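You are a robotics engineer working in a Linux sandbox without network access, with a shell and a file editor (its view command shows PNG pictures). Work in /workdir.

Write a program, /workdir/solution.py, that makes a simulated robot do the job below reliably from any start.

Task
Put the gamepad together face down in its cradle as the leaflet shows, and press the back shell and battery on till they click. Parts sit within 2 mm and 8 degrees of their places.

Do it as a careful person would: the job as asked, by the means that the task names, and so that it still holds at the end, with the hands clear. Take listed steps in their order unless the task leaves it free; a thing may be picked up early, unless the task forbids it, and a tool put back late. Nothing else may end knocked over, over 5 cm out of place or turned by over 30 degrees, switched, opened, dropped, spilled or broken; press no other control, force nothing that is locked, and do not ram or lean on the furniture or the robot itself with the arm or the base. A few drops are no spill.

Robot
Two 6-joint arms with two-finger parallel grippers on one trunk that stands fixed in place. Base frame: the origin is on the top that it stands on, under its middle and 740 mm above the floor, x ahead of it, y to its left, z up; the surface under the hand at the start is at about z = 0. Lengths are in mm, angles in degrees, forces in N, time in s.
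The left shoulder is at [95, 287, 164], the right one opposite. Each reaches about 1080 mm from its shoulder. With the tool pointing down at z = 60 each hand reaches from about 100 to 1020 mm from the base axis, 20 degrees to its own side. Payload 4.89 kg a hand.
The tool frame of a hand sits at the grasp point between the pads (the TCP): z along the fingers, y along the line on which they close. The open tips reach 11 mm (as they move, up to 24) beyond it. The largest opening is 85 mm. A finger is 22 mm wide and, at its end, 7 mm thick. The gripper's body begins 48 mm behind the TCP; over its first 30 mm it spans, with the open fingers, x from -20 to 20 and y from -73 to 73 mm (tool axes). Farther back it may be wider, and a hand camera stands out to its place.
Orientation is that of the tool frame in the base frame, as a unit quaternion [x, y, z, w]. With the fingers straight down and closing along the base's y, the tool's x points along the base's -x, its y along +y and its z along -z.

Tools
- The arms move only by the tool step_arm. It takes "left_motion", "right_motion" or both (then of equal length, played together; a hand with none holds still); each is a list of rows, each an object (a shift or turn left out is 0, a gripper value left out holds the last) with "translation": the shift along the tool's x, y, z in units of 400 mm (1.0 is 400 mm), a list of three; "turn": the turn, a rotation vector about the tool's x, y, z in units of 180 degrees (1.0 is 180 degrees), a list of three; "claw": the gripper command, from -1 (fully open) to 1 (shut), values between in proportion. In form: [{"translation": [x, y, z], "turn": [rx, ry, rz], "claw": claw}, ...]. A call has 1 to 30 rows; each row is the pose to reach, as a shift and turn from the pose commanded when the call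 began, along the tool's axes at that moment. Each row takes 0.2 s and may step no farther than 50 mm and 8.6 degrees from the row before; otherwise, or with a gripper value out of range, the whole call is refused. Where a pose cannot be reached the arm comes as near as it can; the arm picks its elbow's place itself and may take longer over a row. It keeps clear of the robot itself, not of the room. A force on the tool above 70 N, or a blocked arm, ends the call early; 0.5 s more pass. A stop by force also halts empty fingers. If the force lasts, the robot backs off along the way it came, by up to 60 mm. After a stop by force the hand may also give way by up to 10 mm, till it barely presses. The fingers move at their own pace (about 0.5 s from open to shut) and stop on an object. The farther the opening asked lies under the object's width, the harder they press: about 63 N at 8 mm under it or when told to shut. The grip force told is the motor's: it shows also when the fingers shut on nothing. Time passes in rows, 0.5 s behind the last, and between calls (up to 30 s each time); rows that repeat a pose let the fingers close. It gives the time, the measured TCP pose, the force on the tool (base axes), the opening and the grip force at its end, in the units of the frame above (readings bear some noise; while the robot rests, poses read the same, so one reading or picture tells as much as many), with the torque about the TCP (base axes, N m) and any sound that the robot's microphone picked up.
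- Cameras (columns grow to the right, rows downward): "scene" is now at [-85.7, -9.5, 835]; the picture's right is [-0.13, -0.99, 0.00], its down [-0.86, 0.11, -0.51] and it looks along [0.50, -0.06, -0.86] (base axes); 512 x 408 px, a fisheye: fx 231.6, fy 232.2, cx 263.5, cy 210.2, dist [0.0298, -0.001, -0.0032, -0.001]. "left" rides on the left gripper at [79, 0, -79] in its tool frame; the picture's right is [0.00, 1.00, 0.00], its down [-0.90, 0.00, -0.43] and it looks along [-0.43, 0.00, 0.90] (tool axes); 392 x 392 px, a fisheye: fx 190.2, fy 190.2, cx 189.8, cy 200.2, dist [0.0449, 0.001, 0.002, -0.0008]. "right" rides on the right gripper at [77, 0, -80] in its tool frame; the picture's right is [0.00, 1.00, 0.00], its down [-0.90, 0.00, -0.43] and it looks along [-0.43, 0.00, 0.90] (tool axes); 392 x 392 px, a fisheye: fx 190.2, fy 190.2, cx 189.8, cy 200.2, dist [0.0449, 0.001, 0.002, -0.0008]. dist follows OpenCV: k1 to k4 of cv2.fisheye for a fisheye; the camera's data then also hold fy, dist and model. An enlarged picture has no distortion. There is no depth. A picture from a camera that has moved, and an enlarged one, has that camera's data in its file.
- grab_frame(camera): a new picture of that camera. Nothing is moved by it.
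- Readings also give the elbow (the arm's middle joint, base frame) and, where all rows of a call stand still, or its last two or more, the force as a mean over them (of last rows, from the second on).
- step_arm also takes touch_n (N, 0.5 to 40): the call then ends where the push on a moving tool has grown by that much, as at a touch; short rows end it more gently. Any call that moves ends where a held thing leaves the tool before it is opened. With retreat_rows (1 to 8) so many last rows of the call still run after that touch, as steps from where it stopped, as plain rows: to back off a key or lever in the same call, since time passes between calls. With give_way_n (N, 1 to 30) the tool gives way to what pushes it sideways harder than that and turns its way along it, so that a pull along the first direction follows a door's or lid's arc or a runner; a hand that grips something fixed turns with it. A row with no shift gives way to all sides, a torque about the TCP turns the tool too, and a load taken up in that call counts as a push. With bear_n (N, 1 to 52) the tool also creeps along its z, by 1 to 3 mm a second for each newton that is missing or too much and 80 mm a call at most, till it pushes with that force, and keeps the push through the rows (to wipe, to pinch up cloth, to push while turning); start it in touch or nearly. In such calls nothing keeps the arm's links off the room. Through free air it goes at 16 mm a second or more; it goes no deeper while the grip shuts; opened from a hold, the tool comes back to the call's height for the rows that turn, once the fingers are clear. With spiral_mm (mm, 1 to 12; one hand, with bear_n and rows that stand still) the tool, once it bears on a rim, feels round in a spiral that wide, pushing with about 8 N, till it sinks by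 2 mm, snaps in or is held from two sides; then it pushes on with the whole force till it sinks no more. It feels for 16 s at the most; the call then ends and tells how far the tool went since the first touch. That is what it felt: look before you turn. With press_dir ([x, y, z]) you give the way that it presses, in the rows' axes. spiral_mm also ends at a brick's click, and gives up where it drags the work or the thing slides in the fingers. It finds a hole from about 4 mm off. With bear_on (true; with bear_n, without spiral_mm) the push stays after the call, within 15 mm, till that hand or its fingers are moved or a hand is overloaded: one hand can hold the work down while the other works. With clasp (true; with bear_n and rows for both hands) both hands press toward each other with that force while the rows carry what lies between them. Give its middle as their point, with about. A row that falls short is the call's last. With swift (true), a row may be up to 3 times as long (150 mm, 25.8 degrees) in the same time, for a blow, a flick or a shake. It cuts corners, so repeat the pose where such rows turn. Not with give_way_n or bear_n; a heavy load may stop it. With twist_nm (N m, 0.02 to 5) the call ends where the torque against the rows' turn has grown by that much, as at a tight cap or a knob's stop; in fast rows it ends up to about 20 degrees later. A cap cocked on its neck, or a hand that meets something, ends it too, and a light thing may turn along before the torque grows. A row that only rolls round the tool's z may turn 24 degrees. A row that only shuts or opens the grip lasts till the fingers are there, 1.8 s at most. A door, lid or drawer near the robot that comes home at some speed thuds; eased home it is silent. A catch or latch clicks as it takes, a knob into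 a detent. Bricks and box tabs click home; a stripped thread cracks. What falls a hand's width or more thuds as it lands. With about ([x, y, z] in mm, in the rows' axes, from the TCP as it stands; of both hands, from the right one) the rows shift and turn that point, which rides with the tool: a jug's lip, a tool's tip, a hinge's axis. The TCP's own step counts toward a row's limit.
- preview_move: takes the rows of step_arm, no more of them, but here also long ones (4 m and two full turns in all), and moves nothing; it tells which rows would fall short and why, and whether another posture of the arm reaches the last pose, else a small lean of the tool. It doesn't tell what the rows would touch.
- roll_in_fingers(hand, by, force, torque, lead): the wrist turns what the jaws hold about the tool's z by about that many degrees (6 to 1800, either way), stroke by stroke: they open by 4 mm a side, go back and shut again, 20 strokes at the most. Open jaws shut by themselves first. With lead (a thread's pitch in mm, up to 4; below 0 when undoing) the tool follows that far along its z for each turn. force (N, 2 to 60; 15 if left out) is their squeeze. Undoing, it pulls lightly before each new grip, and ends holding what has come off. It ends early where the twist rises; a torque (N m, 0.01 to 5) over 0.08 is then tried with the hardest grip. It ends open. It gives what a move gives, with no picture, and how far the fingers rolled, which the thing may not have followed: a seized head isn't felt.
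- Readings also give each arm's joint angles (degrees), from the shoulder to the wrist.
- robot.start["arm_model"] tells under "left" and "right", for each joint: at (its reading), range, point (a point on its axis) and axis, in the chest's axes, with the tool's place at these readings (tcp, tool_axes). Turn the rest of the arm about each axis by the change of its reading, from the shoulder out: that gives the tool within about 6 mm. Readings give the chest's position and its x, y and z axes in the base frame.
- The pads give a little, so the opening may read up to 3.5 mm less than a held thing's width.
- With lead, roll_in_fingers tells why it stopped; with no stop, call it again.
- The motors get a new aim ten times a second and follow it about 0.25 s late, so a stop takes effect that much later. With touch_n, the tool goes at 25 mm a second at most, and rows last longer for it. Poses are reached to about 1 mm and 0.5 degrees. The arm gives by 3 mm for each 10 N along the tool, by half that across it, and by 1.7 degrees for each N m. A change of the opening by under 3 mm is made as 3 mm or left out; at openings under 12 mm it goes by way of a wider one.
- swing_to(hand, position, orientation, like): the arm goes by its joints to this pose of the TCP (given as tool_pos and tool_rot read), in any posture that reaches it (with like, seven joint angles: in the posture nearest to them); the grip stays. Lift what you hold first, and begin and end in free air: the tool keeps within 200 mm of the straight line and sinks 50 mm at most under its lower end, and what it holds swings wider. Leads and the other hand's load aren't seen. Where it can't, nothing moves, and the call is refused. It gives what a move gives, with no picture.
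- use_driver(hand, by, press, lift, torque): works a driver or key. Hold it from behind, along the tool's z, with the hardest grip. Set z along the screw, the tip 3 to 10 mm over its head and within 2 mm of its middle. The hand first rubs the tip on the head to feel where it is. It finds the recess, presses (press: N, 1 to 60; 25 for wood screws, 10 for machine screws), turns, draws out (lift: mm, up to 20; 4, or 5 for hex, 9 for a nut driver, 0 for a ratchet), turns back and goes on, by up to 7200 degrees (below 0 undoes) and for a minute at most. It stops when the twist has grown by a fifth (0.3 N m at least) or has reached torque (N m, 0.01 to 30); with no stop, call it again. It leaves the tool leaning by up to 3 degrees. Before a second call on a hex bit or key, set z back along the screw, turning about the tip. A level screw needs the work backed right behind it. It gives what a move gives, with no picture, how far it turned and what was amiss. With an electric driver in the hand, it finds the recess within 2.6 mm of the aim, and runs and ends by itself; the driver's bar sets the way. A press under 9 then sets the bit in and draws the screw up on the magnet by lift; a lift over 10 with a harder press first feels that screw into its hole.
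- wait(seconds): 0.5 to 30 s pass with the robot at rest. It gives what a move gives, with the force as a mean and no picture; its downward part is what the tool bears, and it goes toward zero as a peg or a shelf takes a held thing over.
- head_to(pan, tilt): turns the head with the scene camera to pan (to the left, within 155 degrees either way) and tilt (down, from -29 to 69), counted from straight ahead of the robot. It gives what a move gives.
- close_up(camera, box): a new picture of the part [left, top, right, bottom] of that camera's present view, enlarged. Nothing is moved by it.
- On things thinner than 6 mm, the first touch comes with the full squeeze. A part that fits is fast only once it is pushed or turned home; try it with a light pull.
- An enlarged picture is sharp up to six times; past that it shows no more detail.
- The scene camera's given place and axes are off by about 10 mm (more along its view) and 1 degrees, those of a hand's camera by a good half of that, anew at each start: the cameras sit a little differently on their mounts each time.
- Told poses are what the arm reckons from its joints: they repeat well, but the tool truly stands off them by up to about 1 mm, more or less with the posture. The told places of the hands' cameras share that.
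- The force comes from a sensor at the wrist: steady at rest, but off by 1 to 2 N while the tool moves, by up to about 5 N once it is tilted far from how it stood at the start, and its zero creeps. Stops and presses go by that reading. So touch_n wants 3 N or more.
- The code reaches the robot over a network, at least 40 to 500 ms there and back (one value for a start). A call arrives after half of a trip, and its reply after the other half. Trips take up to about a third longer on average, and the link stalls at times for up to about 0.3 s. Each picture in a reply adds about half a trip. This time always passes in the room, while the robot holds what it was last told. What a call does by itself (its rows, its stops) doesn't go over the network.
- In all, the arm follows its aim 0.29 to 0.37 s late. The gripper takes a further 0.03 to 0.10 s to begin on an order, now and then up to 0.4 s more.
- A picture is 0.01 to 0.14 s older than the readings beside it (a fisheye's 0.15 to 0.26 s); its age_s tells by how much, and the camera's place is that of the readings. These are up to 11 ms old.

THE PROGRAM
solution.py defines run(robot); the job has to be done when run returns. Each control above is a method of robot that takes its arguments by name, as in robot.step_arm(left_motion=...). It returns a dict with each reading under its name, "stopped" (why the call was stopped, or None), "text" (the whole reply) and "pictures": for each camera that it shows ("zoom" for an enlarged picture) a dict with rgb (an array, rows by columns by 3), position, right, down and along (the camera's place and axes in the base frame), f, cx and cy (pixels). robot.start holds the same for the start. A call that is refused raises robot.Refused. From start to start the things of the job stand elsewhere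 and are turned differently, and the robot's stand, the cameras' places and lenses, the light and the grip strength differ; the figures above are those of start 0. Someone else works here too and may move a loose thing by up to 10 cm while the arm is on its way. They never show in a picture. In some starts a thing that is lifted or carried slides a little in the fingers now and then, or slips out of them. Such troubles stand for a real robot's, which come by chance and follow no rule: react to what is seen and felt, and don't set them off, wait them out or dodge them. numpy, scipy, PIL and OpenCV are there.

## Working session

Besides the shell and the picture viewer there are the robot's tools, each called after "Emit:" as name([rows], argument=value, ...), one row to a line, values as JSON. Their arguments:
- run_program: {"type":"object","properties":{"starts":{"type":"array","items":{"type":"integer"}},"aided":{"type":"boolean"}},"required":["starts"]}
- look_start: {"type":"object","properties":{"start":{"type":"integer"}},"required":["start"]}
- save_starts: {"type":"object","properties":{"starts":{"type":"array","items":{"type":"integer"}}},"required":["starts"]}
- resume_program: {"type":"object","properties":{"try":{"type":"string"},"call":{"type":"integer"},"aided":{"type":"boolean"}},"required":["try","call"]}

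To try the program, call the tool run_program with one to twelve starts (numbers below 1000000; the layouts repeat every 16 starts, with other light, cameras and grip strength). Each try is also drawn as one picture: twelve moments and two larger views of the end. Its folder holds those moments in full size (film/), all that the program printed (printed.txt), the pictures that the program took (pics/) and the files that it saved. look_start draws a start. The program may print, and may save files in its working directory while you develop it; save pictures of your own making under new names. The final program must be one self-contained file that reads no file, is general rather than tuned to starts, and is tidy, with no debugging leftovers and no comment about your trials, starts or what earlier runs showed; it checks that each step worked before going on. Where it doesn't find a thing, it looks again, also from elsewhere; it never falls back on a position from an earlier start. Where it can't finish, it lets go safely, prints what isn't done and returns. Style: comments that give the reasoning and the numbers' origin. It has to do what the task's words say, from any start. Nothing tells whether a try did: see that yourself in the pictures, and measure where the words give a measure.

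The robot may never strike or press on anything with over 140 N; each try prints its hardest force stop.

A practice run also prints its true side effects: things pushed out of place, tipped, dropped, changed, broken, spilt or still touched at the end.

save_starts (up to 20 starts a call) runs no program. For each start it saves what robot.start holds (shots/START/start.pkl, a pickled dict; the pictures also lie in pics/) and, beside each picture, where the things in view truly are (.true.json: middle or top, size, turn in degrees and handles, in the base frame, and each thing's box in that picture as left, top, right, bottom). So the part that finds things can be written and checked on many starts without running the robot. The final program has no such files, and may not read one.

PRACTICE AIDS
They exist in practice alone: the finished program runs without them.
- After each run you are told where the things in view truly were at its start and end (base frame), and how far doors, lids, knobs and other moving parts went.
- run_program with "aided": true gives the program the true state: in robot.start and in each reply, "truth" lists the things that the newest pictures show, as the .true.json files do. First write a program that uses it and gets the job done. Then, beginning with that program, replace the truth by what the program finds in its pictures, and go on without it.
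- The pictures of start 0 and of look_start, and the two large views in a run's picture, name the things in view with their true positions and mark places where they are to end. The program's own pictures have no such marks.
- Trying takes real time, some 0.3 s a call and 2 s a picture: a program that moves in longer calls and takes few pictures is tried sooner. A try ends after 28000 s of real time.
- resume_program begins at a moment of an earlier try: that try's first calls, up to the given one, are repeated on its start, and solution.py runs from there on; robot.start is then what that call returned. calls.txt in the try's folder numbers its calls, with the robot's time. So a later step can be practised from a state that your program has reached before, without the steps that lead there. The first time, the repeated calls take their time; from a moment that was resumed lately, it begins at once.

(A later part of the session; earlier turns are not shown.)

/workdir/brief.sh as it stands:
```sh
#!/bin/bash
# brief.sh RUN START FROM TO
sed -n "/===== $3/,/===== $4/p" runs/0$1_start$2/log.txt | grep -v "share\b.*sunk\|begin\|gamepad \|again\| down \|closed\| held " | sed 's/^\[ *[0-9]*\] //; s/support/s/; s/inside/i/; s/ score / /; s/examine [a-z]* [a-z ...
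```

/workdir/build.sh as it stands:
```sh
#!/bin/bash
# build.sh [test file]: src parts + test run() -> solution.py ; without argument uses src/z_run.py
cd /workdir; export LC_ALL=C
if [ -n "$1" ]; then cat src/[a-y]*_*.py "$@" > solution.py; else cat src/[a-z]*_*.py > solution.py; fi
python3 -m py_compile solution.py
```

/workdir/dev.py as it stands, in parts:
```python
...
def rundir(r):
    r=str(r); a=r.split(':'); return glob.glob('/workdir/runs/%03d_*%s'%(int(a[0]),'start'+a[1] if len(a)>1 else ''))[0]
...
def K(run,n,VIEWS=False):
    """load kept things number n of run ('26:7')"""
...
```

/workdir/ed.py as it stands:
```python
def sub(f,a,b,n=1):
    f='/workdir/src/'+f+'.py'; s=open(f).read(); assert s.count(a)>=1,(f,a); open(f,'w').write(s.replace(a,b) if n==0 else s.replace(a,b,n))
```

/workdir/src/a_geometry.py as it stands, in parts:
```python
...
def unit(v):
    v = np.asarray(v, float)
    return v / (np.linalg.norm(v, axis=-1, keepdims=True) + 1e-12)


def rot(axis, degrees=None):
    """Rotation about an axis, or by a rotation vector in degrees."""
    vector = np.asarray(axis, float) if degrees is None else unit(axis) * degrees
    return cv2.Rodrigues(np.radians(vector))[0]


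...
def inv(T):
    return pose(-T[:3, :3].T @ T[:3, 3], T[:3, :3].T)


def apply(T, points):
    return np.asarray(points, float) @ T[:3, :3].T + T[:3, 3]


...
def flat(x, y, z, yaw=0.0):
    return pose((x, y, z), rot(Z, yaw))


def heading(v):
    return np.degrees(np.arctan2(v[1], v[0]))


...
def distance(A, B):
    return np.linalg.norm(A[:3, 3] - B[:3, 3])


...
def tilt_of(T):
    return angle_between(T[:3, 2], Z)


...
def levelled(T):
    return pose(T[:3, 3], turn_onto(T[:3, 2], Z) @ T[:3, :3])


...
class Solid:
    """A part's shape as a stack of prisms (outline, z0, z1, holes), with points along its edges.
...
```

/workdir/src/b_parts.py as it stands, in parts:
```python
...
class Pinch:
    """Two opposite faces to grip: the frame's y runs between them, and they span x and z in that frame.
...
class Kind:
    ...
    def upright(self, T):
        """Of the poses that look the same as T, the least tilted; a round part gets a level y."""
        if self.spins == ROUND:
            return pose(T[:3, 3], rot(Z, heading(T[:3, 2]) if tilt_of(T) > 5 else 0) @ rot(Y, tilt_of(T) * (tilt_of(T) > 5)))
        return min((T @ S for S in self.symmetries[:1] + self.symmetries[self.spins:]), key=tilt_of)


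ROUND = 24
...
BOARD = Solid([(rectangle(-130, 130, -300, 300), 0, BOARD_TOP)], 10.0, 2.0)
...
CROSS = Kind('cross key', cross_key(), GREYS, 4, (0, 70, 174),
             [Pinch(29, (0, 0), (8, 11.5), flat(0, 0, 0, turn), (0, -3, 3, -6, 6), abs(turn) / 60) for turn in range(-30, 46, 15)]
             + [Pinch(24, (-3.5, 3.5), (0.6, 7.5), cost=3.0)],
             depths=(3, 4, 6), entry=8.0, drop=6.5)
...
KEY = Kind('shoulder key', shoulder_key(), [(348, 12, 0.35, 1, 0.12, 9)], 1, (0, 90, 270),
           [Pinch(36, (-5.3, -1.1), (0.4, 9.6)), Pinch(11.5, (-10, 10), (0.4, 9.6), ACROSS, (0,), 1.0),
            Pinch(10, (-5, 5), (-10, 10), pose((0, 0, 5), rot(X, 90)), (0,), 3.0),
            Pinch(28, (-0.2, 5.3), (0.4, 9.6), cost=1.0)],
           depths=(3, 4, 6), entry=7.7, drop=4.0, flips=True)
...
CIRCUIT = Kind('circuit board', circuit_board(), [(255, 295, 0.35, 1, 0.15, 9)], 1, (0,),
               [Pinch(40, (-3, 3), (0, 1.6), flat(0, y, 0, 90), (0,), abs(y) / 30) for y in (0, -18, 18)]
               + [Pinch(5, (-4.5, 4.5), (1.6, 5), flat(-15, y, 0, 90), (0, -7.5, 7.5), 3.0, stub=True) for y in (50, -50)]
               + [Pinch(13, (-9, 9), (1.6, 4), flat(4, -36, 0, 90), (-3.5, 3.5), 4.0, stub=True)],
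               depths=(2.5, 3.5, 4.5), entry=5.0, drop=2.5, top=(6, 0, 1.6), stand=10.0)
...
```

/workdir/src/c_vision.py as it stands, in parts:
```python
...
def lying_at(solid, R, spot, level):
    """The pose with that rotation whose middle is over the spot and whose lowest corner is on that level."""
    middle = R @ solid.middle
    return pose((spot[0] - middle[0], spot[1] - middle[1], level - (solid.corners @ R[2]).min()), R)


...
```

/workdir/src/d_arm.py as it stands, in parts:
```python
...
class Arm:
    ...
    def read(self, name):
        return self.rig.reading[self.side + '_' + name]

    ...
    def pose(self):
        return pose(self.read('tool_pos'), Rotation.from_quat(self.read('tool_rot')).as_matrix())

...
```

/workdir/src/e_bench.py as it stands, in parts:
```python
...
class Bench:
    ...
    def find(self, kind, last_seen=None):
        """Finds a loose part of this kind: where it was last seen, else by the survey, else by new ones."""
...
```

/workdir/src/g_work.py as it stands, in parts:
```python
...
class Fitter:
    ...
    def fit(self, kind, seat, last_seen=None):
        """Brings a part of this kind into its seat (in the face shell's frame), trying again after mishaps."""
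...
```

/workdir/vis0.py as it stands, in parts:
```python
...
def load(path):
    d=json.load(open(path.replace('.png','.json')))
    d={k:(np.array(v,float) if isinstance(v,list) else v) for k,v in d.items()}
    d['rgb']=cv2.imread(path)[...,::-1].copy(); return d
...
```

View /workdir/v/key.png

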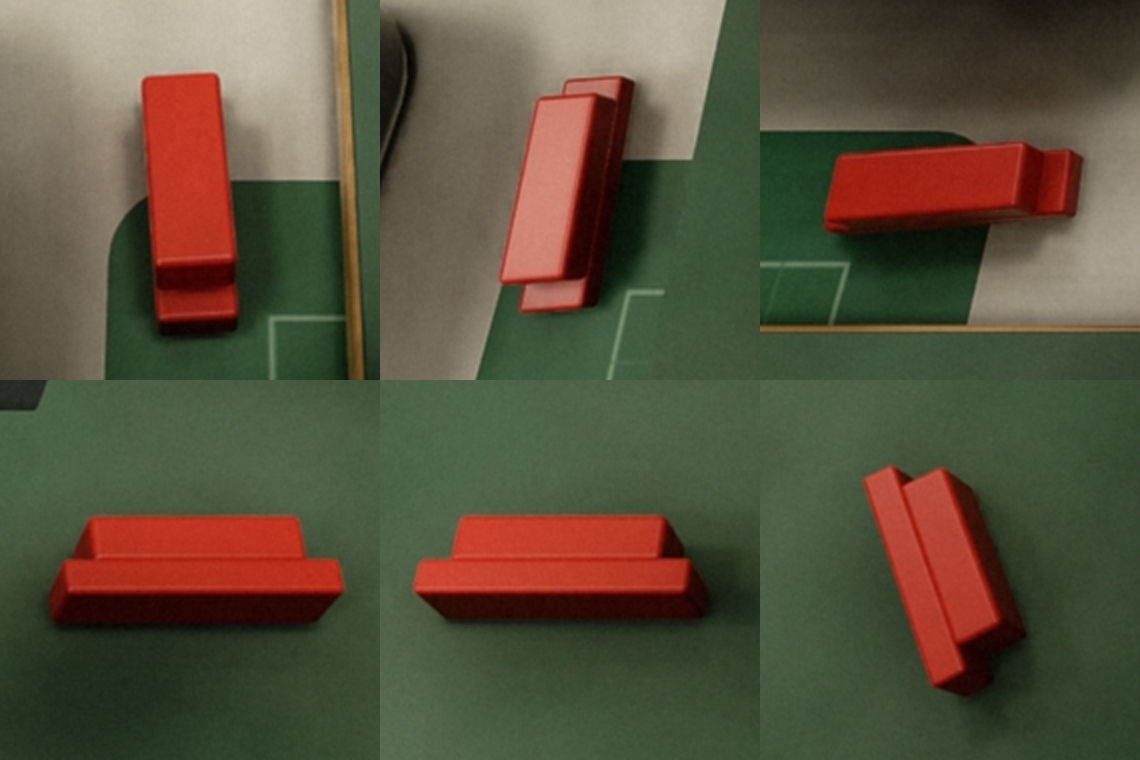

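```bash
cd /workdir && python3 - <<'E'
import json,glob,re,collections
seen=collections.defaultdict(list); board={}
for f in sorted(glob.glob('shots/*/pics/*.true.json')):
    s=int(f.split('/')[1])
    for t in json.load(open(f))['things']:
        if 'kit board' in t['name']: board[s%16]=t.get('centre',t.get('top'))[1]
        if 'shoulder' in t['name']:
            k=(tuple(t['centre']),t['yaw'],t['tilt'],tuple(t['foot_top_z']))
            if k not in [a for a,_ in seen[s%16]]: seen[s%16].append((k,s))
for l in sorted(seen):
    print(l,board[l],[(k,s) for k,s in seen[l]])
E
```

```text
Traceback (most recent call last):
  File "<stdin>", line 11, in <module>
KeyError: 0
```

```bash
cd /workdir && python3 - <<'E'
import json,glob,re,collections
seen=collections.defaultdict(list); board={}
for f in sorted(glob.glob('shots/*/pics/*.true.json')):
    s=int(f.split('/')[1])
    for t in json.load(open(f))['things']:
        if 'circuit' in t['name'] and abs(t['yaw']+90)<.5: board[s%16]=t['centre'][1]+200
        if 'shoulder' in t['name']:
            k=(tuple(t['centre']),t['yaw'],t['tilt'],tuple(t['foot_top_z']))
            if k not in [a for a,_ in seen[s%16]]: seen[s%16].append((k,s))
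for l in sorted(seen):
    print(l,board.get(l),[(k) for k,s in seen[l]])
E
for r in runs/05[123]_*; do echo -n "$r: "; grep "examine shoulder" $r/log.txt | sed 's/.*-> //; s/ support.*//' | grep -v "t0.0" | tr '\n' ';'; echo; done
```

```text
0 -10.0 [((216.0, 168.0, 15.0), 82.0, 0, (10.0, 20.0)), ((350.0, 310.0, 6.0), -176.0, 90, (0.0, 12.0))]
1 -110.0 [((350.0, 203.0, 5.0), -147.0, 0, (0.0, 10.0)), ((82.0, 195.0, 5.0), -26.0, 0, (0.0, 10.0))]
2 -10.0 [((161.0, 134.0, 5.0), -176.0, 0, (0.0, 10.0)), ((242.0, 193.0, 15.0), 42.0, 0, (10.0, 20.0))]
3 90.0 [((318.0, 206.0, 15.0), 177.0, 0, (10.0, 20.0)), ((12.0, 283.0, 5.0), -20.0, 0, (0.0, 10.0))]
4 90.0 [((68.0, 129.0, 5.0), 97.0, 0, (0.0, 10.0)), ((271.0, 352.0, 15.0), -90.0, 0, (10.0, 20.0))]
5 -10.0 [((317.0, 127.0, 15.0), -103.0, 0, (10.0, 20.0))]
6 -110.0 [((277.0, 205.0, 5.0), -166.0, 0, (0.0, 10.0))]
8 40.0 [((320.0, 354.0, 5.0), 151.0, 0, (0.0, 10.0)), ((260.0, 271.0, 15.0), -112.0, 0, (10.0, 20.0))]
9 -10.0 [((176.0, 176.0, 5.0), 91.0, 0, (0.0, 10.0)), ((214.0, 182.0, 15.0), -33.0, 0, (10.0, 20.0))]
11 -60.0 [((201.0, 264.0, 5.0), 30.0, 0, (0.0, 10.0)), ((179.0, 215.0, 11.0), -2.0, 20, (0.0, 22.0))]
12 -10.0 [((361.0, 307.0, 9.0), -101.0, 16, (-1.0, 19.0))]
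13 -10.0 [((168.0, 312.0, 5.0), -88.0, 0, (0.0, 10.0))]
14 -110.0 [((79.0, -134.0, 5.0), -34.0, 0, (0.0, 10.0)), ((124.0, 205.0, 5.0), 156.0, 0, (0.0, 10.0)), ((80.0, -134.0, 5.0), -34.0, 0, (0.0, 10.0))]
15 -10.0 [((181.0, 166.0, 6.0), 91.0, 90, (0.0, 12.0))]
runs/051_start17: 
runs/052_start1007: [185.98, 166.57, 5.82] y-138.8 t89.6;
runs/052_start1008: [350.66, 305.21, 5.83] y25.6 t90.1;
runs/052_start20003: 
runs/052_start2001: 
runs/052_start300004: 
runs/052_start30006: 
runs/052_start4005: 
runs/052_start50008: 
runs/052_start600010: 
runs/052_start7003: [180.4, 215.69, 5.63] y88.3 t20.0;
runs/052_start80013: 
runs/052_start900014: 
runs/053_start100005: 
runs/053_start12011: [181.24, 216.03, 5.19] y88.2 t18.4;
runs/053_start210002: 
runs/053_start320007: [172.02, 124.04, 6.25] y-20.1 t89.7;[368.16, -37.01, 16.22] y137.3 t90.0;
runs/053_start3215: [175.43, 165.8, 5.32] y-169.1 t90.5;
runs/053_start430009: 
runs/053_start446: 
runs/053_start540012: [360.14, 305.71, 3.62] y-13.0 t15.5;
runs/053_start650001: 
runs/053_start760006: 
runs/053_start870000: [350.58, 305.03, 5.41] y153.3 t90.7;
runs/053_start980004: 
```

```bash
cd /workdir && cat > t64.py <<'E'
from dev import *
for run in ('53:3215','53:320007','53:870000','52:1007','52:1008'):
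    d=rundir(run)
    for f in sorted(glob.glob(d+'/k*_examine.pkl')):
        n=int(os.path.basename(f)[1:4])
        if b'KEY' not in open(f,'rb').read(): continue
        b,pics,kind,spot,T=K(run,n)
        if kind is KEY: print(run,n,apply(T,kind.solid.middle),'body dir',T[:3,0],'z',T[:3,2])
E
python3 t64.py; ./brief.sh 53 320007 shoulder contact
```

```text
53:3215 54 [114.07 -68.37   4.79] body dir [-0.93 -0.37 -0.  ] z [-0. -0.  1.]
53:3215 59 [180.38 165.87   5.28] body dir [-0.01 -0.   -1.  ] z [ 1.    0.01 -0.01]
53:3215 62 [379.63  50.04  14.49] body dir [ 0.01 -1.    0.  ] z [-0.  0.  1.]
53:320007 60 [  9.24 119.49   5.01] body dir [-1.    0.09 -0.  ] z [-0. -0.  1.]
53:320007 65 [171.04 119.19   6.28] body dir [ 0.03 -0.01 -1.  ] z [-0.2  -0.98  0.01]
53:320007 72 [364.89 -40.72  16.22] body dir [-0.01  0.01 -1.  ] z [-0.66 -0.75 -0.  ]
53:320007 75 [364.83 -39.45  15.63] body dir [-0.5  -0.86  0.  ] z [-0.  0.  1.]
53:870000 57 [215.88 168.53  15.46] body dir [-0.99  0.14  0.  ] z [ 0. -0.  1.]
53:870000 62 [350.25 309.97   5.35] body dir [-0.02  0.01  1.  ] z [-0.07  1.   -0.01]
53:870000 65 [365.78   5.04  14.6 ] body dir [ 1.    0.01 -0.  ] z [ 0. -0.  1.]
52:1007 111 [114.07 -67.57   5.25] body dir [-0.93 -0.37  0.  ] z [ 0. -0.  1.]
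52:1007 116 [181.03 166.51   5.85] body dir [-0.01 -0.01 -1.  ] z [-1.   -0.01  0.01]
52:1007 119 [380.27  49.35  14.92] body dir [ 0. -1.  0.] z [0. 0. 1.]
52:1008 80 [215.88 169.12  14.95] body dir [-0.99  0.14 -0.  ] z [-0.  0.  1.]
52:1008 83 [216.42 168.64  14.7 ] body dir [-0.99  0.15  0.  ] z [0. 0. 1.]
52:1008 88 [350.28 310.15   5.82] body dir [0. 0. 1.] z [-0.08  1.   -0.  ]
52:1008 91 [373.58  82.01  14.88] body dir [-0.93 -0.36 -0.  ] z [-0. -0.  1.]
===== shoulder key t 876.0
ex [  9. 119.   5.] -> [9.24, 119.49, 0.06] y174.9 t0.0 s 0.48 i 0.87 0.83
chose False cost 5.5 w 36 lean 16/16 yaw -5/179 r 2 [ 0.6 -0.  25.5]
lower to 1.0: [-0.29  0.07  1.39] [0.  0.2 0.1] None
CHECK shoulder key [-0.36  0.15 -0.21] [ 0.2 -0.9 -0.1] s 0.63 share 0.78 raised 0.66
===== shoulder key t 942.0
ex [171. 119.   6.] -> [172.02, 124.04, 6.25] y-20.1 t89.7 s 0.42 i 0.90 0.78
chose False cost 2.9 w 10 lean 2/2 yaw 169/139 r 0 [ 0.   0.  23.8]
lower to 0.0: [0.11 0.26 2.69] [-0.1  0.2  0.2] TOUCH
ex [358. -47.  16.] -> [368.16, -37.01, 16.22] y137.3 t90.0 s 0.39 i 0.84 0.72
chose False cost 8.6 w 36 lean 40/40 yaw 49/-120 r 1 [-2.   0.  26.6]
lower to 0.0: [-0.19 -0.38  0.06] [-0.9 -0.4  0.8] None
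ex [364. -40.  16.] -> [364.83, -39.45, 10.68] y-120.1 t0.0 s 0.37 i 0.79 0.68
chose False cost 4.0 w 36 lean 0/0 yaw 60/180 r 0 [ 0.7  0.  24.2]
lower to 2.1: [ 0.47 -0.    6.97] [-0.2  0.5  1. ] TOUCH
lower to 2.1: [ 0.13 -0.2   7.2 ] [ 0.3 -0.6  0.2] TOUCH
lower to 2.1: [ 0.16 -0.04  1.96] [ 0.1  0.4 -0.1] None
CHECK shoulder key [-0.14  0.32  0.04] [ 0.2 -2.  -0.2] s 0.64 share 0.88 raised 0.64
CHECK green button [ 0.05  0.05 -0.4 ] [-0.4  0.4 -0.4] s 0.61 share 0.84 raised 0.60
CHECK white button [-0.05 -0.04 -0.22] [ 0.  -0.4  0. ] s 0.44 share 0.76 raised 0.46
CHECK orange button [ 0.19 -0.35 -0.57] [-0.   0.2 -0.2] s 0.58 share 0.80 raised 0.52
CHECK blue button [ 0.05  0.11 -1.09] [-0.1 -0.  -0.2] s 0.71 share 0.96 raised 0.63
CHECK pink button [-0.12  0.26  0.16] [ 0.1 -0.   0.3] s 0.45 share 0.80 raised 0.45
CHECK menu strip [-0.12 -0.08  0.76] [ 0.5 -0.3 -0.2] s 0.68 share 0.86 raised 0.67
CHECK cross key [ 0.12  0.3  -0.84] [-0.1  0.1 -0. ] s 0.69 share 0.86 raised 0.68
CHECK motor [-0.06  0.18  0.14] [0.7 0.5 0.4] s 0.51 share 0.69 raised 0.46
CHECK motor [0.11 0.22 0.25] [0.9 0.7 0.5] s 0.53 share 0.72 raised 0.57
CHECK shoulder key [ 0.02  0.23 -0.13] [-0.4 -0.3 -0.3] s 0.55 share 0.74 raised 0.54
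CHECK shoulder key [ 0.14  0.13 -0.07] [-0.4 -0.3 -0.3] s 0.55 share 0.74 raised 0.56
STRAYS []
===== contact pad t 1145.8
```

```bash
cd /workdir
python3 - <<'E'
import glob,re
for d in sorted(glob.glob('/workdir/runs/053_*')):
    t=open(d+'/log.txt').read()
    parts=re.split(r'\] ===== ',t)[1:]
    out=[]
    for p in parts:
        name=p.split(' t ')[0]
        ex=p.count('examine '); ch=p.count('chose '); lo=p.count('lower to'); pr=p.count('] press')
        if ex>1 or ch>1 or lo>2 or pr>(0 if name not in('back shell','battery') else 3): out.append('%s e%d c%d l%d p%d'%(name.split()[0],ex,ch,lo,pr))
    print(d.split('start')[1],len(glob.glob(d+'/k*_survey.pkl')),'|','; '.join(out))
E
```

```text
100005 2 | white e1 c1 l3 p0; orange e2 c2 l4 p0; cross e2 c2 l2 p0; motor e3 c2 l1 p0; motor e2 c2 l2 p0; shoulder e1 c1 l3 p0; battery e2 c1 l4 p1
12011 1 | white e4 c1 l1 p0; menu e2 c1 l1 p0; cross e2 c2 l2 p0; motor e2 c1 l1 p0; contact e2 c1 l1 p0
210002 2 | white e3 c3 l3 p0; orange e3 c2 l1 p0; pink e1 c1 l3 p0; menu e2 c1 l1 p0; motor e3 c3 l3 p0; shoulder e1 c1 l9 p0; shoulder e1 c1 l5 p0; contact e2 c1 l1 p0; battery e2 c1 l1 p2
320007 2 | white e3 c1 l1 p0; cross e2 c2 l2 p0; shoulder e3 c3 l5 p0
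3215 2 | menu e1 c1 l3 p0; shoulder e2 c2 l2 p0; contact e2 c1 l1 p0
430009 4 | blue e3 c2 l1 p0; motor e6 c2 l1 p0; contact e4 c1 l1 p0; circuit e1 c1 l3 p0; back e1 c1 l1 p4
446 1 | motor e2 c2 l1 p0; shoulder e1 c1 l3 p0; contact e2 c1 l1 p0; back e2 c1 l1 p7; battery e2 c2 l1 p1
540012 2 | white e3 c2 l2 p0; cross e2 c2 l2 p0; motor e10 c3 l3 p0; contact e3 c2 l1 p0; battery e1 c1 l4 p1
650001 2 | orange e1 c1 l3 p0; menu e5 c4 l4 p0; cross e1 c1 l5 p0; shoulder e2 c2 l2 p0; contact e2 c1 l1 p0
760006 2 | face e2 c1 l1 p0; orange e3 c3 l3 p0; blue e3 c2 l1 p0; cross e2 c2 l7 p0; shoulder e1 c1 l3 p0; contact e2 c1 l1 p0
870000 1 | cross e2 c2 l6 p0; shoulder e2 c2 l3 p0; contact e2 c1 l1 p0; battery e1 c1 l4 p2
980004 2 | face e1 c1 l3 p0; green e3 c3 l3 p0
```

```bash
cd /workdir && ./brief.sh 53 446 back END | cut -c1-130; echo ------; ./brief.sh 53 210002 shoulder contact | grep -v CHECK
```

```text
===== back shell t 911.4
ex [ 404. -247.   19.] -> [404.83, -247.6, 9.36] y-160.7 t0.0 s 0.50 i 0.94 0.77
chose False cost 1.4 w 56 lean 0/0 yaw 109/-90 r 0 [ -0.  -11.   15.4]
lower to -1.0: [-0.09 -0.26  2.21] [-0.3 -0.1  0.8] TOUCH
CHECK back shell [-0.12  0.11  1.7 ] [ 0.9 -0.6  0.3] s 0.52 share 0.68 raised 0.52
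press 13.0 [0.34 0.58 0.76] [-2.7 -2.1 12.2] None
press 26.0 [0.44 0.68 0.36] [-5.4 -4.1 25.7] None
press 39.0 [0.64 0.58 0.26] [-7.7 -3.4 37. ] None
press 52.0 [ 0.74  0.58 -0.14] [-10.8  -6.5  53.7] None
ex [ 256. -110.   43.] -> [255.8, -109.23, 33.73] y0.2 t0.0 s 0.51 i 0.95 0.79
press 13.0 [0.44 0.48 0.26] [-2.3 -1.2 12.3] None
press 26.0 [0.64 0.58 0.16] [-4.6 -1.  25.4] None
HEARD  snap
press 39.0 [-0.06  0.48 -1.04] [-8.  -5.6 38.1] None
===== battery t 997.5
examine battery [430. -74.  17.] -> [429.92, -73.74, 9.07] y15.9 t0.0 s 0.40 i 0.90 0.76
chose False cost 1.4 w 32 lean 0/0 yaw 106/90 r 0 [-0.   0.  22.9]
examine battery [429. -74.  16.] -> [428.56, -74.49, 9.87] y14.9 t0.0 s 0.40 i 0.87 0.74
chose False cost 1.4 w 32 lean 0/0 yaw 105/90 r 0 [ 0.  -0.  22.9]
lower to -1.0: [0.1  0.27 1.91] [0.6 0.1 1.2] TOUCH
CHECK battery [0.08 0.35 1.6 ] [-0.9  0.  -0.1] s 0.79 share 0.92 raised 0.80
HEARD  snap
press 13.0 [ 0.12 -0.47 -0.1 ] [-3.2 -1.8 12.8] None
END 1089.8
------
===== shoulder key t 1024.9
ex [242. 193.  15.] -> [241.45, 192.74, 10.03] y131.7 t0.0 s 0.57 i 0.94 0.94
chose False cost 4.1 w 36 lean 0/0 yaw 132/-0 r 0 [-0.7 -0.  24.2]
lower to 2.4: [-0.1   0.16  5.33] [ 0.1 -0.1  0.2] TOUCH
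lower to 2.4: [0.17 0.14 6.83] [-0.3  0.   0.8] TOUCH
lower to 2.4: [-0.24  0.24  5.24] [-0.1  0.6  0.3] TOUCH
lower to 2.4: [-0.15 -0.15  4.83] [ 0.2 -0.6  0.6] TOUCH
lower to 2.4: [-0.    0.04  6.64] [-0.1 -0.1 -0.1] TOUCH
lower to 2.5: [-0.28 -0.07  4.86] [-0.2  0.6  0.1] TOUCH
lower to 2.5: [ 0.32 -0.24  5.07] [-0.1  0.3  0.7] TOUCH
lower to 2.5: [0.15 0.11 4.96] [-0.4 -0.2  0.9] TOUCH
lower to 2.5: [-0.14 -0.13  2.47] [-0.6 -0.5  0.8] None
===== shoulder key t 1144.4
ex [161. 134.   5.] -> [160.94, 133.73, 0.07] y-86.1 t0.0 s 0.38 i 0.82 0.71
chose False cost 6.6 w 11 lean 16/16 yaw -176/-90 r 0 [-0.  -0.  28.1]
lower to 2.5: [ 0.16 -0.04  7.45] [-0.5  0.3  0.9] TOUCH
lower to 2.5: [ 0.04 -0.05  7.24] [0.4 0.7 0.5] TOUCH
lower to 2.5: [ 0.16 -0.3   5.94] [-0.5  0.1  0.2] TOUCH
lower to 2.5: [-0.04 -0.22  5.17] [-0.2  0.7 -0.6] TOUCH
lower to 2.5: [-0.08 -0.02  2.52] [-0.3 -0.4 -0.7] None
STRAYS []
===== contact pad t 1237.5
```

```bash
cd /workdir && ./brief.sh 53 540012 motor shoulder | grep -v CHECK; echo ------; ./brief.sh 53 430009 motor shoulder | grep -v CHECK; echo -----;  ./brief.sh 53 760006 cross motor; echo ----; grep -B12 -A12 "STRAYS \['motor" runs/053_start320007/log.txt | grep "motor\|STRAYS" | cut -c1-150
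```

```text
===== motor t 551.0
examine motor [217. 138.  19.] -> [215.94, 137.85, 9.44] y14.1 t0.0 s 0.51 i 0.91 0.80
chose False cost 2.1 w 15 lean 0/0 yaw 90/-0 r 0 [ 0.   0.  23.8]
lower to 0.6: [-0.17  0.1   0.49] [ 0.3 -0.4  0.5] None
===== motor t 616.9
examine motor [ 181. -103.    8.] -> [188.87, -103.39, 7.15] y-2.3 t95.9 s 0.13 i 0.97 0.22
examine motor [209.  31.   8.] -> [218.43, 34.63, 11.72] y10.8 t20.3 s 0.42 i 0.55 0.45
examine motor [ 215. -143.   19.] -> [210.78, -141.64, 8.27] y2.0 t18.8 s 0.20 i 0.97 0.28
examine motor [245. 322.   8.] -> [245.66, 336.28, 8.5] y89.4 t98.3 s 0.12 i 0.96 0.20
examine motor [181. 168.   6.] -> [172.49, 170.35, 14.67] y-29.9 t83.2 s 0.18 i 0.08 0.32
examine motor [296. -94.  18.] -> [286.67, -87.74, 6.7] y-0.1 t6.1 s 0.70 i 0.34 0.65
examine motor [244. -80.  24.] -> [240.73, -80.27, 28.13] y-1.4 t25.1 s 0.19 i 0.56 0.25
examine motor [264. 308.   9.] -> [262.69, 302.39, 6.87] y-163.8 t90.5 s 0.40 i 0.79 0.75
chose False cost 1.3 w 15 lean 0/0 yaw 91/-119 r 0 [-7.  -0.  19.8]
lower to 0.0: [ 0.05 -0.07  2.17] [ 0.4 -0.2  0.8] TOUCH
examine motor [365. -55.  18.] -> [368.7, -48.34, 17.37] y0.0 t90.9 s 0.47 i 0.84 0.99
chose False cost 9.5 w 15 lean 41/40 yaw 61/-120 r 1 [ 4.  -0.  23.9]
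lower to 0.0: [ 0.1  -0.28  0.09] [-0.3 -0.4  0.7] None
examine motor [365. -56.  21.] -> [363.5, -57.82, 9.48] y6.0 t0.0 s 0.49 i 0.83 0.91
chose False cost 2.1 w 15 lean 0/0 yaw 0/135 r 0 [ 0.   0.  23.8]
lower to -1.0: [-0.01  0.16 -0.03] [0.  0.3 0.8] TOUCH
===== shoulder key t 934.8
------
===== motor t 625.3
examine motor [137.  90.   9.] -> [136.31, 89.42, -0.37] y8.1 t0.0 s 0.51 i 0.73 1.03
chose False cost 2.1 w 15 lean 0/0 yaw -150/180 r 0 [ 0.   0.  23.8]
lower to 0.5: [-0.11  0.12  0.77] [-1.1  0.3 -0.1] None
===== motor t 707.7
examine motor [-52. 258.   8.] -> [-44.45, 240.13, 3.11] y123.9 t76.1 s 0.09 i 0.87 0.25
examine motor [197. -69.  18.] -> [195.88, -73.62, 47.28] y176.6 t157.1 s 0.08 i 0.60 0.20
examine motor [-56. -61.   9.] -> [-46.03, -43.03, -6.26] y-146.8 t76.1 s 0.13 i 0.99 0.28
examine motor [263. 302.   9.] -> [260.97, 302.81, -0.16] y-1.6 t0.0 s 0.55 i 0.78 0.80
chose False cost 7.0 w 15 lean 0/0 yaw 90/-0 r 0 [ 0.   0.  23.8]
examine motor [250.  35.  41.] -> [243.8, 41.39, 50.6] y-14.3 t123.4 s 0.16 i 0.79 0.57
examine motor [257.  94.  19.] -> [258.24, 94.2, 9.23] y1.6 t0.0 s 0.52 i 0.87 0.77
chose False cost 2.1 w 15 lean 0/0 yaw -90/-0 r 0 [ 0.   0.  23.8]
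lower to 0.5: [ 0.12 -0.16  0.54] [-0.1  0.2  0.9] None
===== shoulder key t 949.8
-----
===== cross key t 757.0
ex [  58. -110.    6.] -> [58.21, -109.93, -0.17] y86.8 t0.0 s 0.33 i 0.94 0.69
chose False cost 4.8 w 29 lean 0/0 yaw -3/-90 r 0 [ 0.  -0.  23.2]
arms -2.0 [(-2.0, 11.8), (-2.5, 11.2), (-1.5, 10.9), (-3.0, 10.3), (-1.0, 9.5), (-3.5, 8.3), (-0.5, 7.9), (-4.0, 6.8)]
lower to 5.4: [0.08 0.1  7.15] [0.4 0.3 0.5] TOUCH
lower to 5.4: [0.28 0.17 7.45] [0.1 0.4 0.9] TOUCH
lower to 5.4: [-0.    0.34  7.26] [-0.4  0.5  0.2] TOUCH
lower to 5.4: [0.16 0.01 7.57] [-0.2  0.2  0.4] TOUCH
lower to 5.4: [ 0.3  -0.02  7.65] [0.4 0.2 0.3] TOUCH
TROUBLE as the cross key sits in the fingers, they have no room at its seat
lower to 0.0: [ 0.04 -0.02  3.05] [ 0.3 -0.2  0.4] TOUCH
ex [365. -35.  17.] -> [364.96, -33.88, 10.22] y87.7 t0.0 s 0.31 i 0.96 0.67
chose False cost 4.8 w 29 lean 0/0 yaw 90/90 r 0 [ 0.   0.  23.2]
arms -0.5 [(-0.5, 10.7), (-1.0, 10.2), (0.0, 10.1), (-1.5, 9.5), (0.5, 9.2), (-2.0, 7.9), (1.0, 7.8), (1.5, 6.7)]
lower to 5.8: [-0.07  0.17  5.59] [ 0.4  0.4 -0.1] None
CHECK cross key [-0.07 -0.12 -0.24] [ 0.4  0.  -0. ] s 0.70 share 0.94 raised 0.70
===== motor t 948.0
----
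[2071] CHECK motor [1.82 1.51 4.21] [  9.8 -11.7   0. ] support 0.59 share 0.73 raised 0.59
[2071] CHECK motor [0.34 0.15 1.24] [-0.5 -0.3  0.1] support 0.49 share 0.62 raised 0.48
[2072] STRAYS ['motor']
[2077] CHECK motor [0.06 0.61 5.73] [ 7.  12.8  0.7] support 0.42 share 0.50 raised 0.42
[2077] STRAYS ['motor']
[2077] ===== motor t 1333.5
[2087] examine motor [229.  44.  34.] -> [229.36, 43.89, 25.24] y17.5 t0.0 support 0.49 inside 0.82 score 0.81
```

```bash
cd /workdir && python3 - <<'E'
import glob,re
for d in sorted(glob.glob('/workdir/runs/0[45]*')):
    try: t=open(d+'/log.txt').read()
    except: continue
    for p in re.split(r'\] ===== ',t)[1:]:
        if not p.startswith('back'): continue
        seq=[]
        for l in p.split('\n'):
            if 'HEARD' in l: seq.append('*')
            m=re.search(r'press (\d+)\.0 \[(.*?)\] \[(.*?)\]',l)
            if m:
                v=[float(x) for x in m.group(2).split()]; f=[float(x) for x in m.group(3).split()]
                seq.append('%s(%.1f|%.0f,%.0f)'%(m.group(1),v[2],f[0],f[1]))
            m=re.search(r'CHECK back shell \[(.*?)\]',l)
            if m: seq.append('['+' '.join(m.group(1).split())+']')
        if seq: print(d.split('/')[-1].replace('start',''),' '.join(seq)[:230])
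E
```

```text
041_17 [0.32 0.09 1.25] 13(0.6|-0,-2) 26(0.2|-5,-4) * 39(-1.1|-8,-7)
041_18 [-0.22 -0.01 1.58] 13(0.8|-2,-2) 26(0.5|-4,-3) * 39(-0.8|0,0)
041_22 [0.14 -0.1 1.73] 13(0.7|-4,-2) 26(0.2|-7,-4) * 39(-1.2|-7,-4)
041_23 [0.49 0.04 1.7] 13(0.6|-4,-4) * 26(-0.8|-6,-6)
041_25 [-0.37 0.03 1.66] 13(0.2|-1,-0) 26(-0.2|-3,-3) * 39(-1.4|-5,-5)
041_28 [-0.08 -0.05 1.18] 13(0.5|-2,-2) 26(0.3|-4,-5) * 39(-0.2|1,0)
052_1007 [0.42 -0.25 1.11] 13(0.2|-2,-3) 26(0.1|-5,-6) * 39(-1.1|-8,-10)
052_1008 [0.45 -0.17 1.35] 13(0.6|-2,-0) 26(0.1|-5,-5) * 39(-1.1|-8,-6)
052_20003 [0.02 0.29 1.19] 13(0.7|1,-4) 26(0.1|-0,-7) * 39(-0.8|-3,-10)
052_2001 [0.23 0.18 1.61] 13(0.2|-2,-2) 26(-0.1|-6,-4) 39(-0.2|-8,-7) 52(-0.5|-10,-6) 13(0.1|-3,-0) * 26(-0.8|-0,0)
052_300004 [0.07 0.01 1.71] 13(0.8|-2,-2) 26(0.5|-4,-6) 39(0.2|-7,-10) 52(0.0|-9,-13) 13(0.6|-2,-3) 26(0.1|-5,-4) * 39(-0.9|-7,-9)
052_30006 [-0.23 -0.28 1.14] 13(0.1|-2,0) 26(-0.4|-3,0) * 39(-1.6|-6,-5)
052_50008 [0.04 0.16 1.33] 13(0.2|-1,-3) 26(-0.2|-1,-5) * 39(-1.2|-6,-9)
052_600010 [-0.57 -0.08 1.59] 13(0.6|-2,-2) * 26(-0.8|-5,-7)
052_7003 [0.09 0.04 1.29] 13(0.3|-3,-3) 26(0.1|-3,-3) * 39(-0.9|-7,-7)
052_80013 [-0.58 -0.15 1.24] 13(-0.2|-0,-0) * 26(-1.6|-2,-5)
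052_900014 [0.44 0.16 1.27] 13(0.0|-3,-3) 26(-0.5|-6,-6) * 39(-1.7|-11,-6)
053_100005 [0.22 -0.13 1.67] 13(0.7|-2,-2) 26(0.1|-3,-7) * 39(-1.3|-5,-6)
053_12011 [0.05 0.35 1.] 13(0.3|-2,-3) 26(0.0|-4,-5) * 39(-1.3|-7,-8)
053_210002 [0.29 -0.2 1.75] 13(1.4|-2,-1) * 26(-0.3|-7,-3)
053_320007 [0.05 -0.16 1.33] 13(0.2|-3,-0) 26(-0.3|-6,-3) * 39(-1.3|-5,-5)
053_3215 [-0.07 -0.22 1.18] 13(0.2|-2,-1) * 26(-1.0|-5,-3)
053_430009 [0.1 -0.02 1.73] 13(0.9|0,-0) 26(0.6|-2,-3) 39(0.2|-5,-5) 52(-0.0|-8,-5) *
053_446 [-0.12 0.11 1.7] 13(0.8|-3,-2) 26(0.4|-5,-4) 39(0.3|-8,-3) 52(-0.1|-11,-6) 13(0.3|-2,-1) 26(0.2|-5,-1) * 39(-1.0|-8,-6)
053_540012 [-0.09 -0.1 1.06] 13(0.4|0,-1) * 26(-0.9|-3,-5)
053_650001 [0.4 0. 0.79] 13(0.2|-2,1) 26(0.1|-5,-3) * 39(-1.0|-8,-6)
053_760006 [0.01 0.37 1.36] 13(0.6|-2,1) 26(0.3|-3,-1) * 39(-1.2|-7,-3)
053_870000 [0.53 0.23 1.46] 13(0.4|-2,1) * 26(-1.0|-5,-5)
053_980004 [-0.02 -0.17 1.68] 13(0.9|1,-2) 26(0.5|-1,-5) * 39(-1.0|-6,-9)
```

```bash
cd /workdir && cp -r src src_053 && cat > e.py <<'E'
from ed import sub
sub('b_parts', """spins: in how many turns about its z it is the same; flips: whether it is the same upside down.""", """spins: in how many turns about its z it is the same.""")
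sub('b_parts', """entry, drop, squeeze=3.0, flips=False,
                 top=None, proud=0.0, stand=0.0, berth=0.0):""", """entry, drop, squeeze=3.0,
                 top=None, proud=0.0, stand=0.0, berth=0.0):""")
sub('b_parts', """        if flips:
            self.symmetries.append(pose((0, 0, solid.high[2]), rot(X, 180)))
""", "")
sub('b_parts', '''    def upright(self, T):
        """Of the poses that look the same as T, the least tilted; a round part gets a level y."""
        if self.spins == ROUND:
            return pose(T[:3, 3], rot(Z, heading(T[:3, 2]) if tilt_of(T) > 5 else 0) @ rot(Y, tilt_of(T) * (tilt_of(T) > 5)))
        return min((T @ S for S in self.symmetries[:1] + self.symmetries[self.spins:]), key=tilt_of)
''', '''    def plain(self, T):
        """The pose without what a fit cannot tell of a round part: its spin, and a tilt under 5 degrees."""
        if self.spins != ROUND:
            return T
        return pose(T[:3, 3], rot(Z, heading(T[:3, 2])) @ rot(Y, tilt_of(T)) if tilt_of(T) > 5 else None)

    def overturned(self, T):
        """The pose of a part that lies in the same place with its top and its foot changed over."""
        return T @ pose((0, 0, self.solid.prisms[-1][2] if self.spins == ROUND else self.solid.prisms[0][2]), rot(X, 180))
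''')
sub('b_parts', "entry=7.7, drop=4.0, flips=True)", "entry=7.7, drop=4.0)")
sub('e_bench', "fit.T = kind.upright(fit.T)", "fit.T = kind.plain(fit.T)")
sub('g_work', """            for R, yaw, S in itertools.product(attitudes, range(0, 360, 30), kind.symmetries[:1] + kind.symmetries[kind.spins:]):
                poses.append(lying_at(kind.solid, rot(Z, yaw) @ R, spot, spot[2]) @ S)
""", """            for R, yaw in itertools.product(attitudes, range(0, 360, 30)):
                poses.append(lying_at(kind.solid, rot(Z, yaw) @ R, spot, spot[2]))
""")
E
python3 e.py; cat ed.py; grep -n "rot(X, 180)\|left_at" src/*.py | cut -c1-190; cat from.sh from2.sh | cut -c1-250
```

```text
def sub(f,a,b,n=1):
    f='/workdir/src/'+f+'.py'; s=open(f).read(); assert s.count(a)>=1,(f,a); open(f,'w').write(s.replace(a,b) if n==0 else s.replace(a,b,n))
src/b_parts.py:160:        return T @ pose((0, 0, self.solid.prisms[-1][2] if self.spins == ROUND else self.solid.prisms[0][2]), rot(X, 180))
src/c_vision.py:422:        flipped = best.T @ (flat(0, 0, 0, 180) if kind is CIRCUIT else pose(2 * solid.middle, rot(X, 180)))
src/e_bench.py:267:            fit.T = fit.T @ pose((0, 0, 2.9), rot(X, 180))
src/g_work.py:32:        self.last_seen, self.left_at, self.shunned, self.misses, self.drags = last_seen, None, [], 0, 0
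src/g_work.py:279:        self.left_at = arm.pose @ self.held.T
src/g_work.py:280:        self.last_seen = apply(self.left_at, self.held.kind.solid.middle)
src/g_work.py:473:            if kind is CROSS and self.left_at is not None and distance(self.left_at, sighting.T) < 4 and tilt_of(sighting.T) < 10:
src/g_work.py:474:                sighting.T = pose(sighting.T[:3, 3], levelled(self.left_at)[:3, :3])
#!/bin/bash
# from.sh RUN:START STEP : program that goes on at that step, with the calibration of that run (for resume_program)
cd /workdir; (sed '/^def run/,$d' src/z_run.py; echo "FROM = $2"; python3 - "$1" <<'P'
exec(open('dev.py').read())
import sys
f=K(sys.argv[1],int(os.path.basename(sorted(glob.glob(rundir(sys.argv[1])+'/k*_both.pkl'))[0])[1:4]))[0]
print('def find_cradle(rig): return np.array(%r)'%f.bench.cradle.tolist())
print('def calibrate(arm,T):\n    arm.correction=np.array(%r); arm.white[:]=%r; return T'%(f.arm.correction.tolist(),f.arm.white.tolist()))
print('def table_white(p): return np.array(%r)'%f.arm.white.tolist())
P
cat ${3:-t_from.py}) > /tmp/tf.py; ./build.sh /tmp/tf.py
#!/bin/bash
# from2.sh RUN:START N testfile : like from.sh but takes the Fitter from kept pickle N
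cd /workdir; (sed '/^def run/,$d' src/z_run.py; python3 - "$1" "$2" <<'P'
exec(open('dev.py').read())
import sys
f=K(sys.argv[1],int(sys.argv[2]))[0]
print('def find_cradle(rig): return np.array(%r)'%f.bench.cradle.tolist())
print('def calibrate(arm,T):\n    arm.correction=np.array(%r); arm.white[:]=%r; return T'%(f.arm.correction.tolist(),f.arm.white.tolist()))
print('def table_white(p): return np.array(%r)'%f.arm.white.tolist())
P
cat $3) > /tmp/tf.py; ./build.sh /tmp/tf.py
```

```bash
cd /workdir && cat > e.py <<'E'
from ed import sub
sub('b_parts', '''
    def overturned(self, T):
        """The pose of a part that lies in the same place with its top and its foot changed over."""
        return T @ pose((0, 0, self.solid.prisms[-1][2] if self.spins == ROUND else self.solid.prisms[0][2]), rot(X, 180))
''', '')
sub('a_geometry', '''def arc(cx''', '''def overturned(T, height):
    """The pose of a thing of that height that lies in the same place, but upside down."""
    return T @ pose(height * Z, rot(X, 180))


def arc(cx''')
sub('c_vision', "flipped = best.T @ (flat(0, 0, 0, 180) if kind is CIRCUIT else pose(2 * solid.middle, rot(X, 180)))",
 "flipped = best.T @ flat(0, 0, 0, 180) if kind is CIRCUIT else overturned(best.T, solid.high[2])")
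sub('e_bench', "fit.T = fit.T @ pose((0, 0, 2.9), rot(X, 180))", "fit.T = overturned(fit.T, PAD_THICKNESS)")
sub('b_parts', "ROUND_OF_FOUR = np.array([(12.5, 0), (-12.5, 0), (0, 12.5), (0, -12.5)])    # the coloured buttons, and a pad's domes\n",
 "ROUND_OF_FOUR = np.array([(12.5, 0), (-12.5, 0), (0, 12.5), (0, -12.5)])    # the coloured buttons, and a pad's domes\nPAD_THICKNESS = 2.9                                                         # of a contact pad without its domes\n")
sub('b_parts', "Solid([(outline, 0, 2.9)]", "Solid([(outline, 0, PAD_THICKNESS)]")
sub('b_parts', "Pinch(42, (0, 0), (0, 2.9),", "Pinch(42, (0, 0), (0, PAD_THICKNESS),")
sub('c_vision', "np.repeat([4.5, 2.9], 4)", "np.repeat([4.5, PAD_THICKNESS], 4)")
sub('e_bench', '''    def in_sight(self, eye, target):''', '''    def outward(self, point):
        """The level direction from the kit board to a point beside it; zero for a point over it."""
        local = apply(inv(self.board), point)
        return self.board[:3, :3] @ unit((local - np.clip(local, BOARD.low, BOARD.high)) * [1, 1, 0])

    def in_sight(self, eye, target):''')
sub('g_work', '''            if kind is CROSS and self.left_at is not None and distance(self.left_at, sighting.T) < 4 and tilt_of(sighting.T) < 10:
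                sighting.T = pose(sighting.T[:3, 3], levelled(self.left_at)[:3, :3])
''', '')
sub('g_work', '''        sighting = bench.find(kind, self.last_seen)
''', '''        sighting = bench.find(kind, self.last_seen)
        sighting.T = self.completed(kind, sighting.T)
''')
sub('g_work', '''    def bring(self, kind, seat):''', '''    def completed(self, kind, T):
        """A lying part's pose, with what the pictures do not show of it."""
        left_at = self.left_at
        if kind is KEY:
            # It looks the same upside down. On its side, its top points as it was let go,
            # or else away from the kit board, off which it has toppled.
            top = self.bench.outward(apply(T, kind.solid.middle)) if left_at is None else left_at[:3, 2]
            return max((T, overturned(T, kind.solid.high[2])), key=lambda U: U[:3, 2] @ (Z + top))
        if kind is CROSS and left_at is not None and distance(left_at, T) < 4 and tilt_of(T) < 10:
            # Its arms are hidden under its disc, but they were seen while it was held.
            return pose(T[:3, 3], levelled(left_at)[:3, :3])
        return T

    def bring(self, kind, seat):''')
E
python3 e.py; ./build.sh; cat t_from.py; grep -n "bear_n" runs/053_start446/calls.txt | cut -c1-120 | head -3; grep -n "bear_n" runs/053_start430009/calls.txt | cut -c1-100 | head -2;  grep -n "bear_n" runs/052_start2001/calls.txt | cut -c1-100 | head -2; grep -n "bear_n" runs/052_start300004/calls.txt | cut -c1-100 | head -2; tail -3 runs/053_start446/calls.txt | cut -c1-200
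```

```text
def run(robot):
    np.set_printoptions(suppress=True, precision=2); note('start')
    g = robot.grab_frame(camera='right')['pictures']['right']; robot.start['pictures'] = {'left': g, 'right': g}
    rig, fitter, done = Rig(robot), None, FROM
    try:
        fitter = Fitter(rig)
        fitter.bench.fitted = [(k.solid, s) for k, s in STEPS[:done]]
        for kind, seat in STEPS[done:]:
            if kind in (PAD, CIRCUIT, BACK) and kind is not STEPS[done - 1][0]:
                fitter.refit_strays(STEPS[:done])
            fitter.fit(kind, seat)
            done += 1
        print('The gamepad is put together; the back shell and the battery have clicked.')
    except MISHAPS as trouble:
        print('Stopped: %s. Not done: %s.' % (trouble, ', '.join(kind.name for kind, _ in STEPS[done:])))
    try:
        if fitter:
            fitter.let_go_safely()
        rig.right.withdraw()
    except MISHAPS as trouble:
        print('The hand could not withdraw: %s.' % trouble)
    note('END', rig.reading['t'])
746 1086.0 s step_arm
747 1086.1 s preview_move
748 1089.8 s step_arm
```

```bash
cd /workdir && for r in 053_start446 053_start430009 052_start2001 052_start300004; do t0=$(grep "===== back" runs/$r/log.txt | sed 's/.* t //'); t1=$(grep "===== battery" runs/$r/log.txt | sed 's/.* t //'); echo $r $t0 $t1; awk -v a=$t0 -v b=$t1 '$2>a && $2<=b {printf "%s:%s:%s ", $1,int($2),substr($4,1,2)}' runs/$r/calls.txt | tail -c 620; echo; done
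```

```text
053_start446 911.4 997.5
:cl 635:916:pr 636:918:st 637:918:cl 638:918:pr 639:920:st 640:920:cl 641:923:pr 642:925:st 643:926:sw 644:926:cl 645:931:st 646:933:st 647:935:st 648:935:pr 649:940:st 650:942:st 651:943:sw 652:943:cl 653:943:cl 654:945:st 655:947:st 656:947:sw 657:949:st 658:952:st 659:953:st 660:955:st 661:955:cl 662:955:cl 663:956:pr 664:957:st 665:959:st 666:961:st 667:962:st 668:964:st 669:965:st 670:968:st 671:968:sw 672:970:st 673:970:pr 674:974:st 675:974:cl 676:974:pr 677:976:st 678:976:cl 679:976:pr 680:978:st 681:978:cl 682:982:pr 683:985:st 684:988:st 685:989:st 686:991:st 687:992:st 688:994:st 689:995:sw 690:997:st 
053_start430009 1288.6 1354.0
832:1288:cl 833:1289:cl 834:1292:pr 835:1296:st 836:1296:cl 837:1296:pr 838:1299:st 839:1299:cl 840:1299:pr 841:1301:st 842:1301:cl 843:1305:pr 844:1307:st 845:1308:sw 846:1308:cl 847:1314:st 848:1316:st 849:1318:st 850:1319:pr 851:1321:st 852:1322:sw 853:1323:cl 854:1323:cl 855:1325:st 856:1327:st 857:1328:sw 858:1329:st 859:1332:st 860:1334:st 861:1336:st 862:1337:cl 863:1337:cl 864:1338:pr 865:1339:st 866:1342:st 867:1343:st 868:1345:st 869:1347:st 870:1348:st 871:1351:st 872:1352:sw 873:1354:st 
052_start2001 2413.1 2496.2
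:2427:pr 1289:2429:st 1290:2430:sw 1291:2430:cl 1292:2436:st 1293:2437:st 1294:2439:st 1295:2439:pr 1296:2442:st 1297:2443:sw 1298:2443:cl 1299:2443:cl 1300:2445:st 1301:2447:st 1302:2448:sw 1303:2449:st 1304:2452:st 1305:2453:st 1306:2455:st 1307:2455:cl 1308:2456:cl 1309:2456:pr 1310:2458:st 1311:2460:st 1312:2462:st 1313:2464:st 1314:2465:st 1315:2467:st 1316:2469:st 1317:2470:sw 1318:2472:st 1319:2472:pr 1320:2474:st 1321:2474:cl 1322:2474:pr 1323:2476:st 1324:2476:cl 1325:2477:pr 1326:2479:st 1327:2479:cl 1328:2483:pr 1329:2485:st 1330:2488:st 1331:2490:st 1332:2491:st 1333:2493:st 1334:2494:sw 1335:2496:st 
052_start300004 1190.2 1590.7
1511:pr 946:1513:st 947:1513:cl 948:1516:pr 949:1519:st 950:1520:sw 951:1520:cl 952:1525:st 953:1527:st 954:1529:st 955:1529:pr 956:1531:st 957:1532:sw 958:1533:cl 959:1533:cl 960:1535:st 961:1537:st 962:1538:sw 963:1539:st 964:1542:st 965:1543:st 966:1545:st 967:1546:cl 968:1546:cl 969:1547:pr 970:1548:st 971:1551:st 972:1553:st 973:1554:st 974:1556:st 975:1558:st 976:1560:st 977:1561:sw 978:1562:st 979:1563:pr 980:1566:st 981:1566:cl 982:1566:pr 983:1569:st 984:1569:cl 985:1569:pr 986:1571:st 987:1571:cl 988:1575:pr 989:1577:st 990:1580:st 991:1582:st 992:1584:st 993:1585:st 994:1587:st 995:1588:sw 996:1590:st 
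```

```bash
cd /workdir && cat > solution.py <<'E'
import numpy as np
from scipy.spatial.transform import Rotation
def run(robot):
    r = robot.start
    rest = np.array(r['right_force'])
    print('rest', rest, r['right_tool_pos'])
    for push in (13, 26, 39, 52, 52):
        R = Rotation.from_quat(r['right_tool_rot']).as_matrix()
        shift = R.T @ (0.15 * np.array(r['right_force']) * [1, 1, 0] * (push > 13))
        r = robot.step_arm(right_motion=[{'translation': (shift / 400).tolist()}] * 4, bear_n=push)
        heard = r['text'].partition('heard:')[2]
        print(push, r['right_tool_pos'], r['right_force'], r['stopped'], heard[:30])
        if heard: break
E
```

```text
(no output)
```

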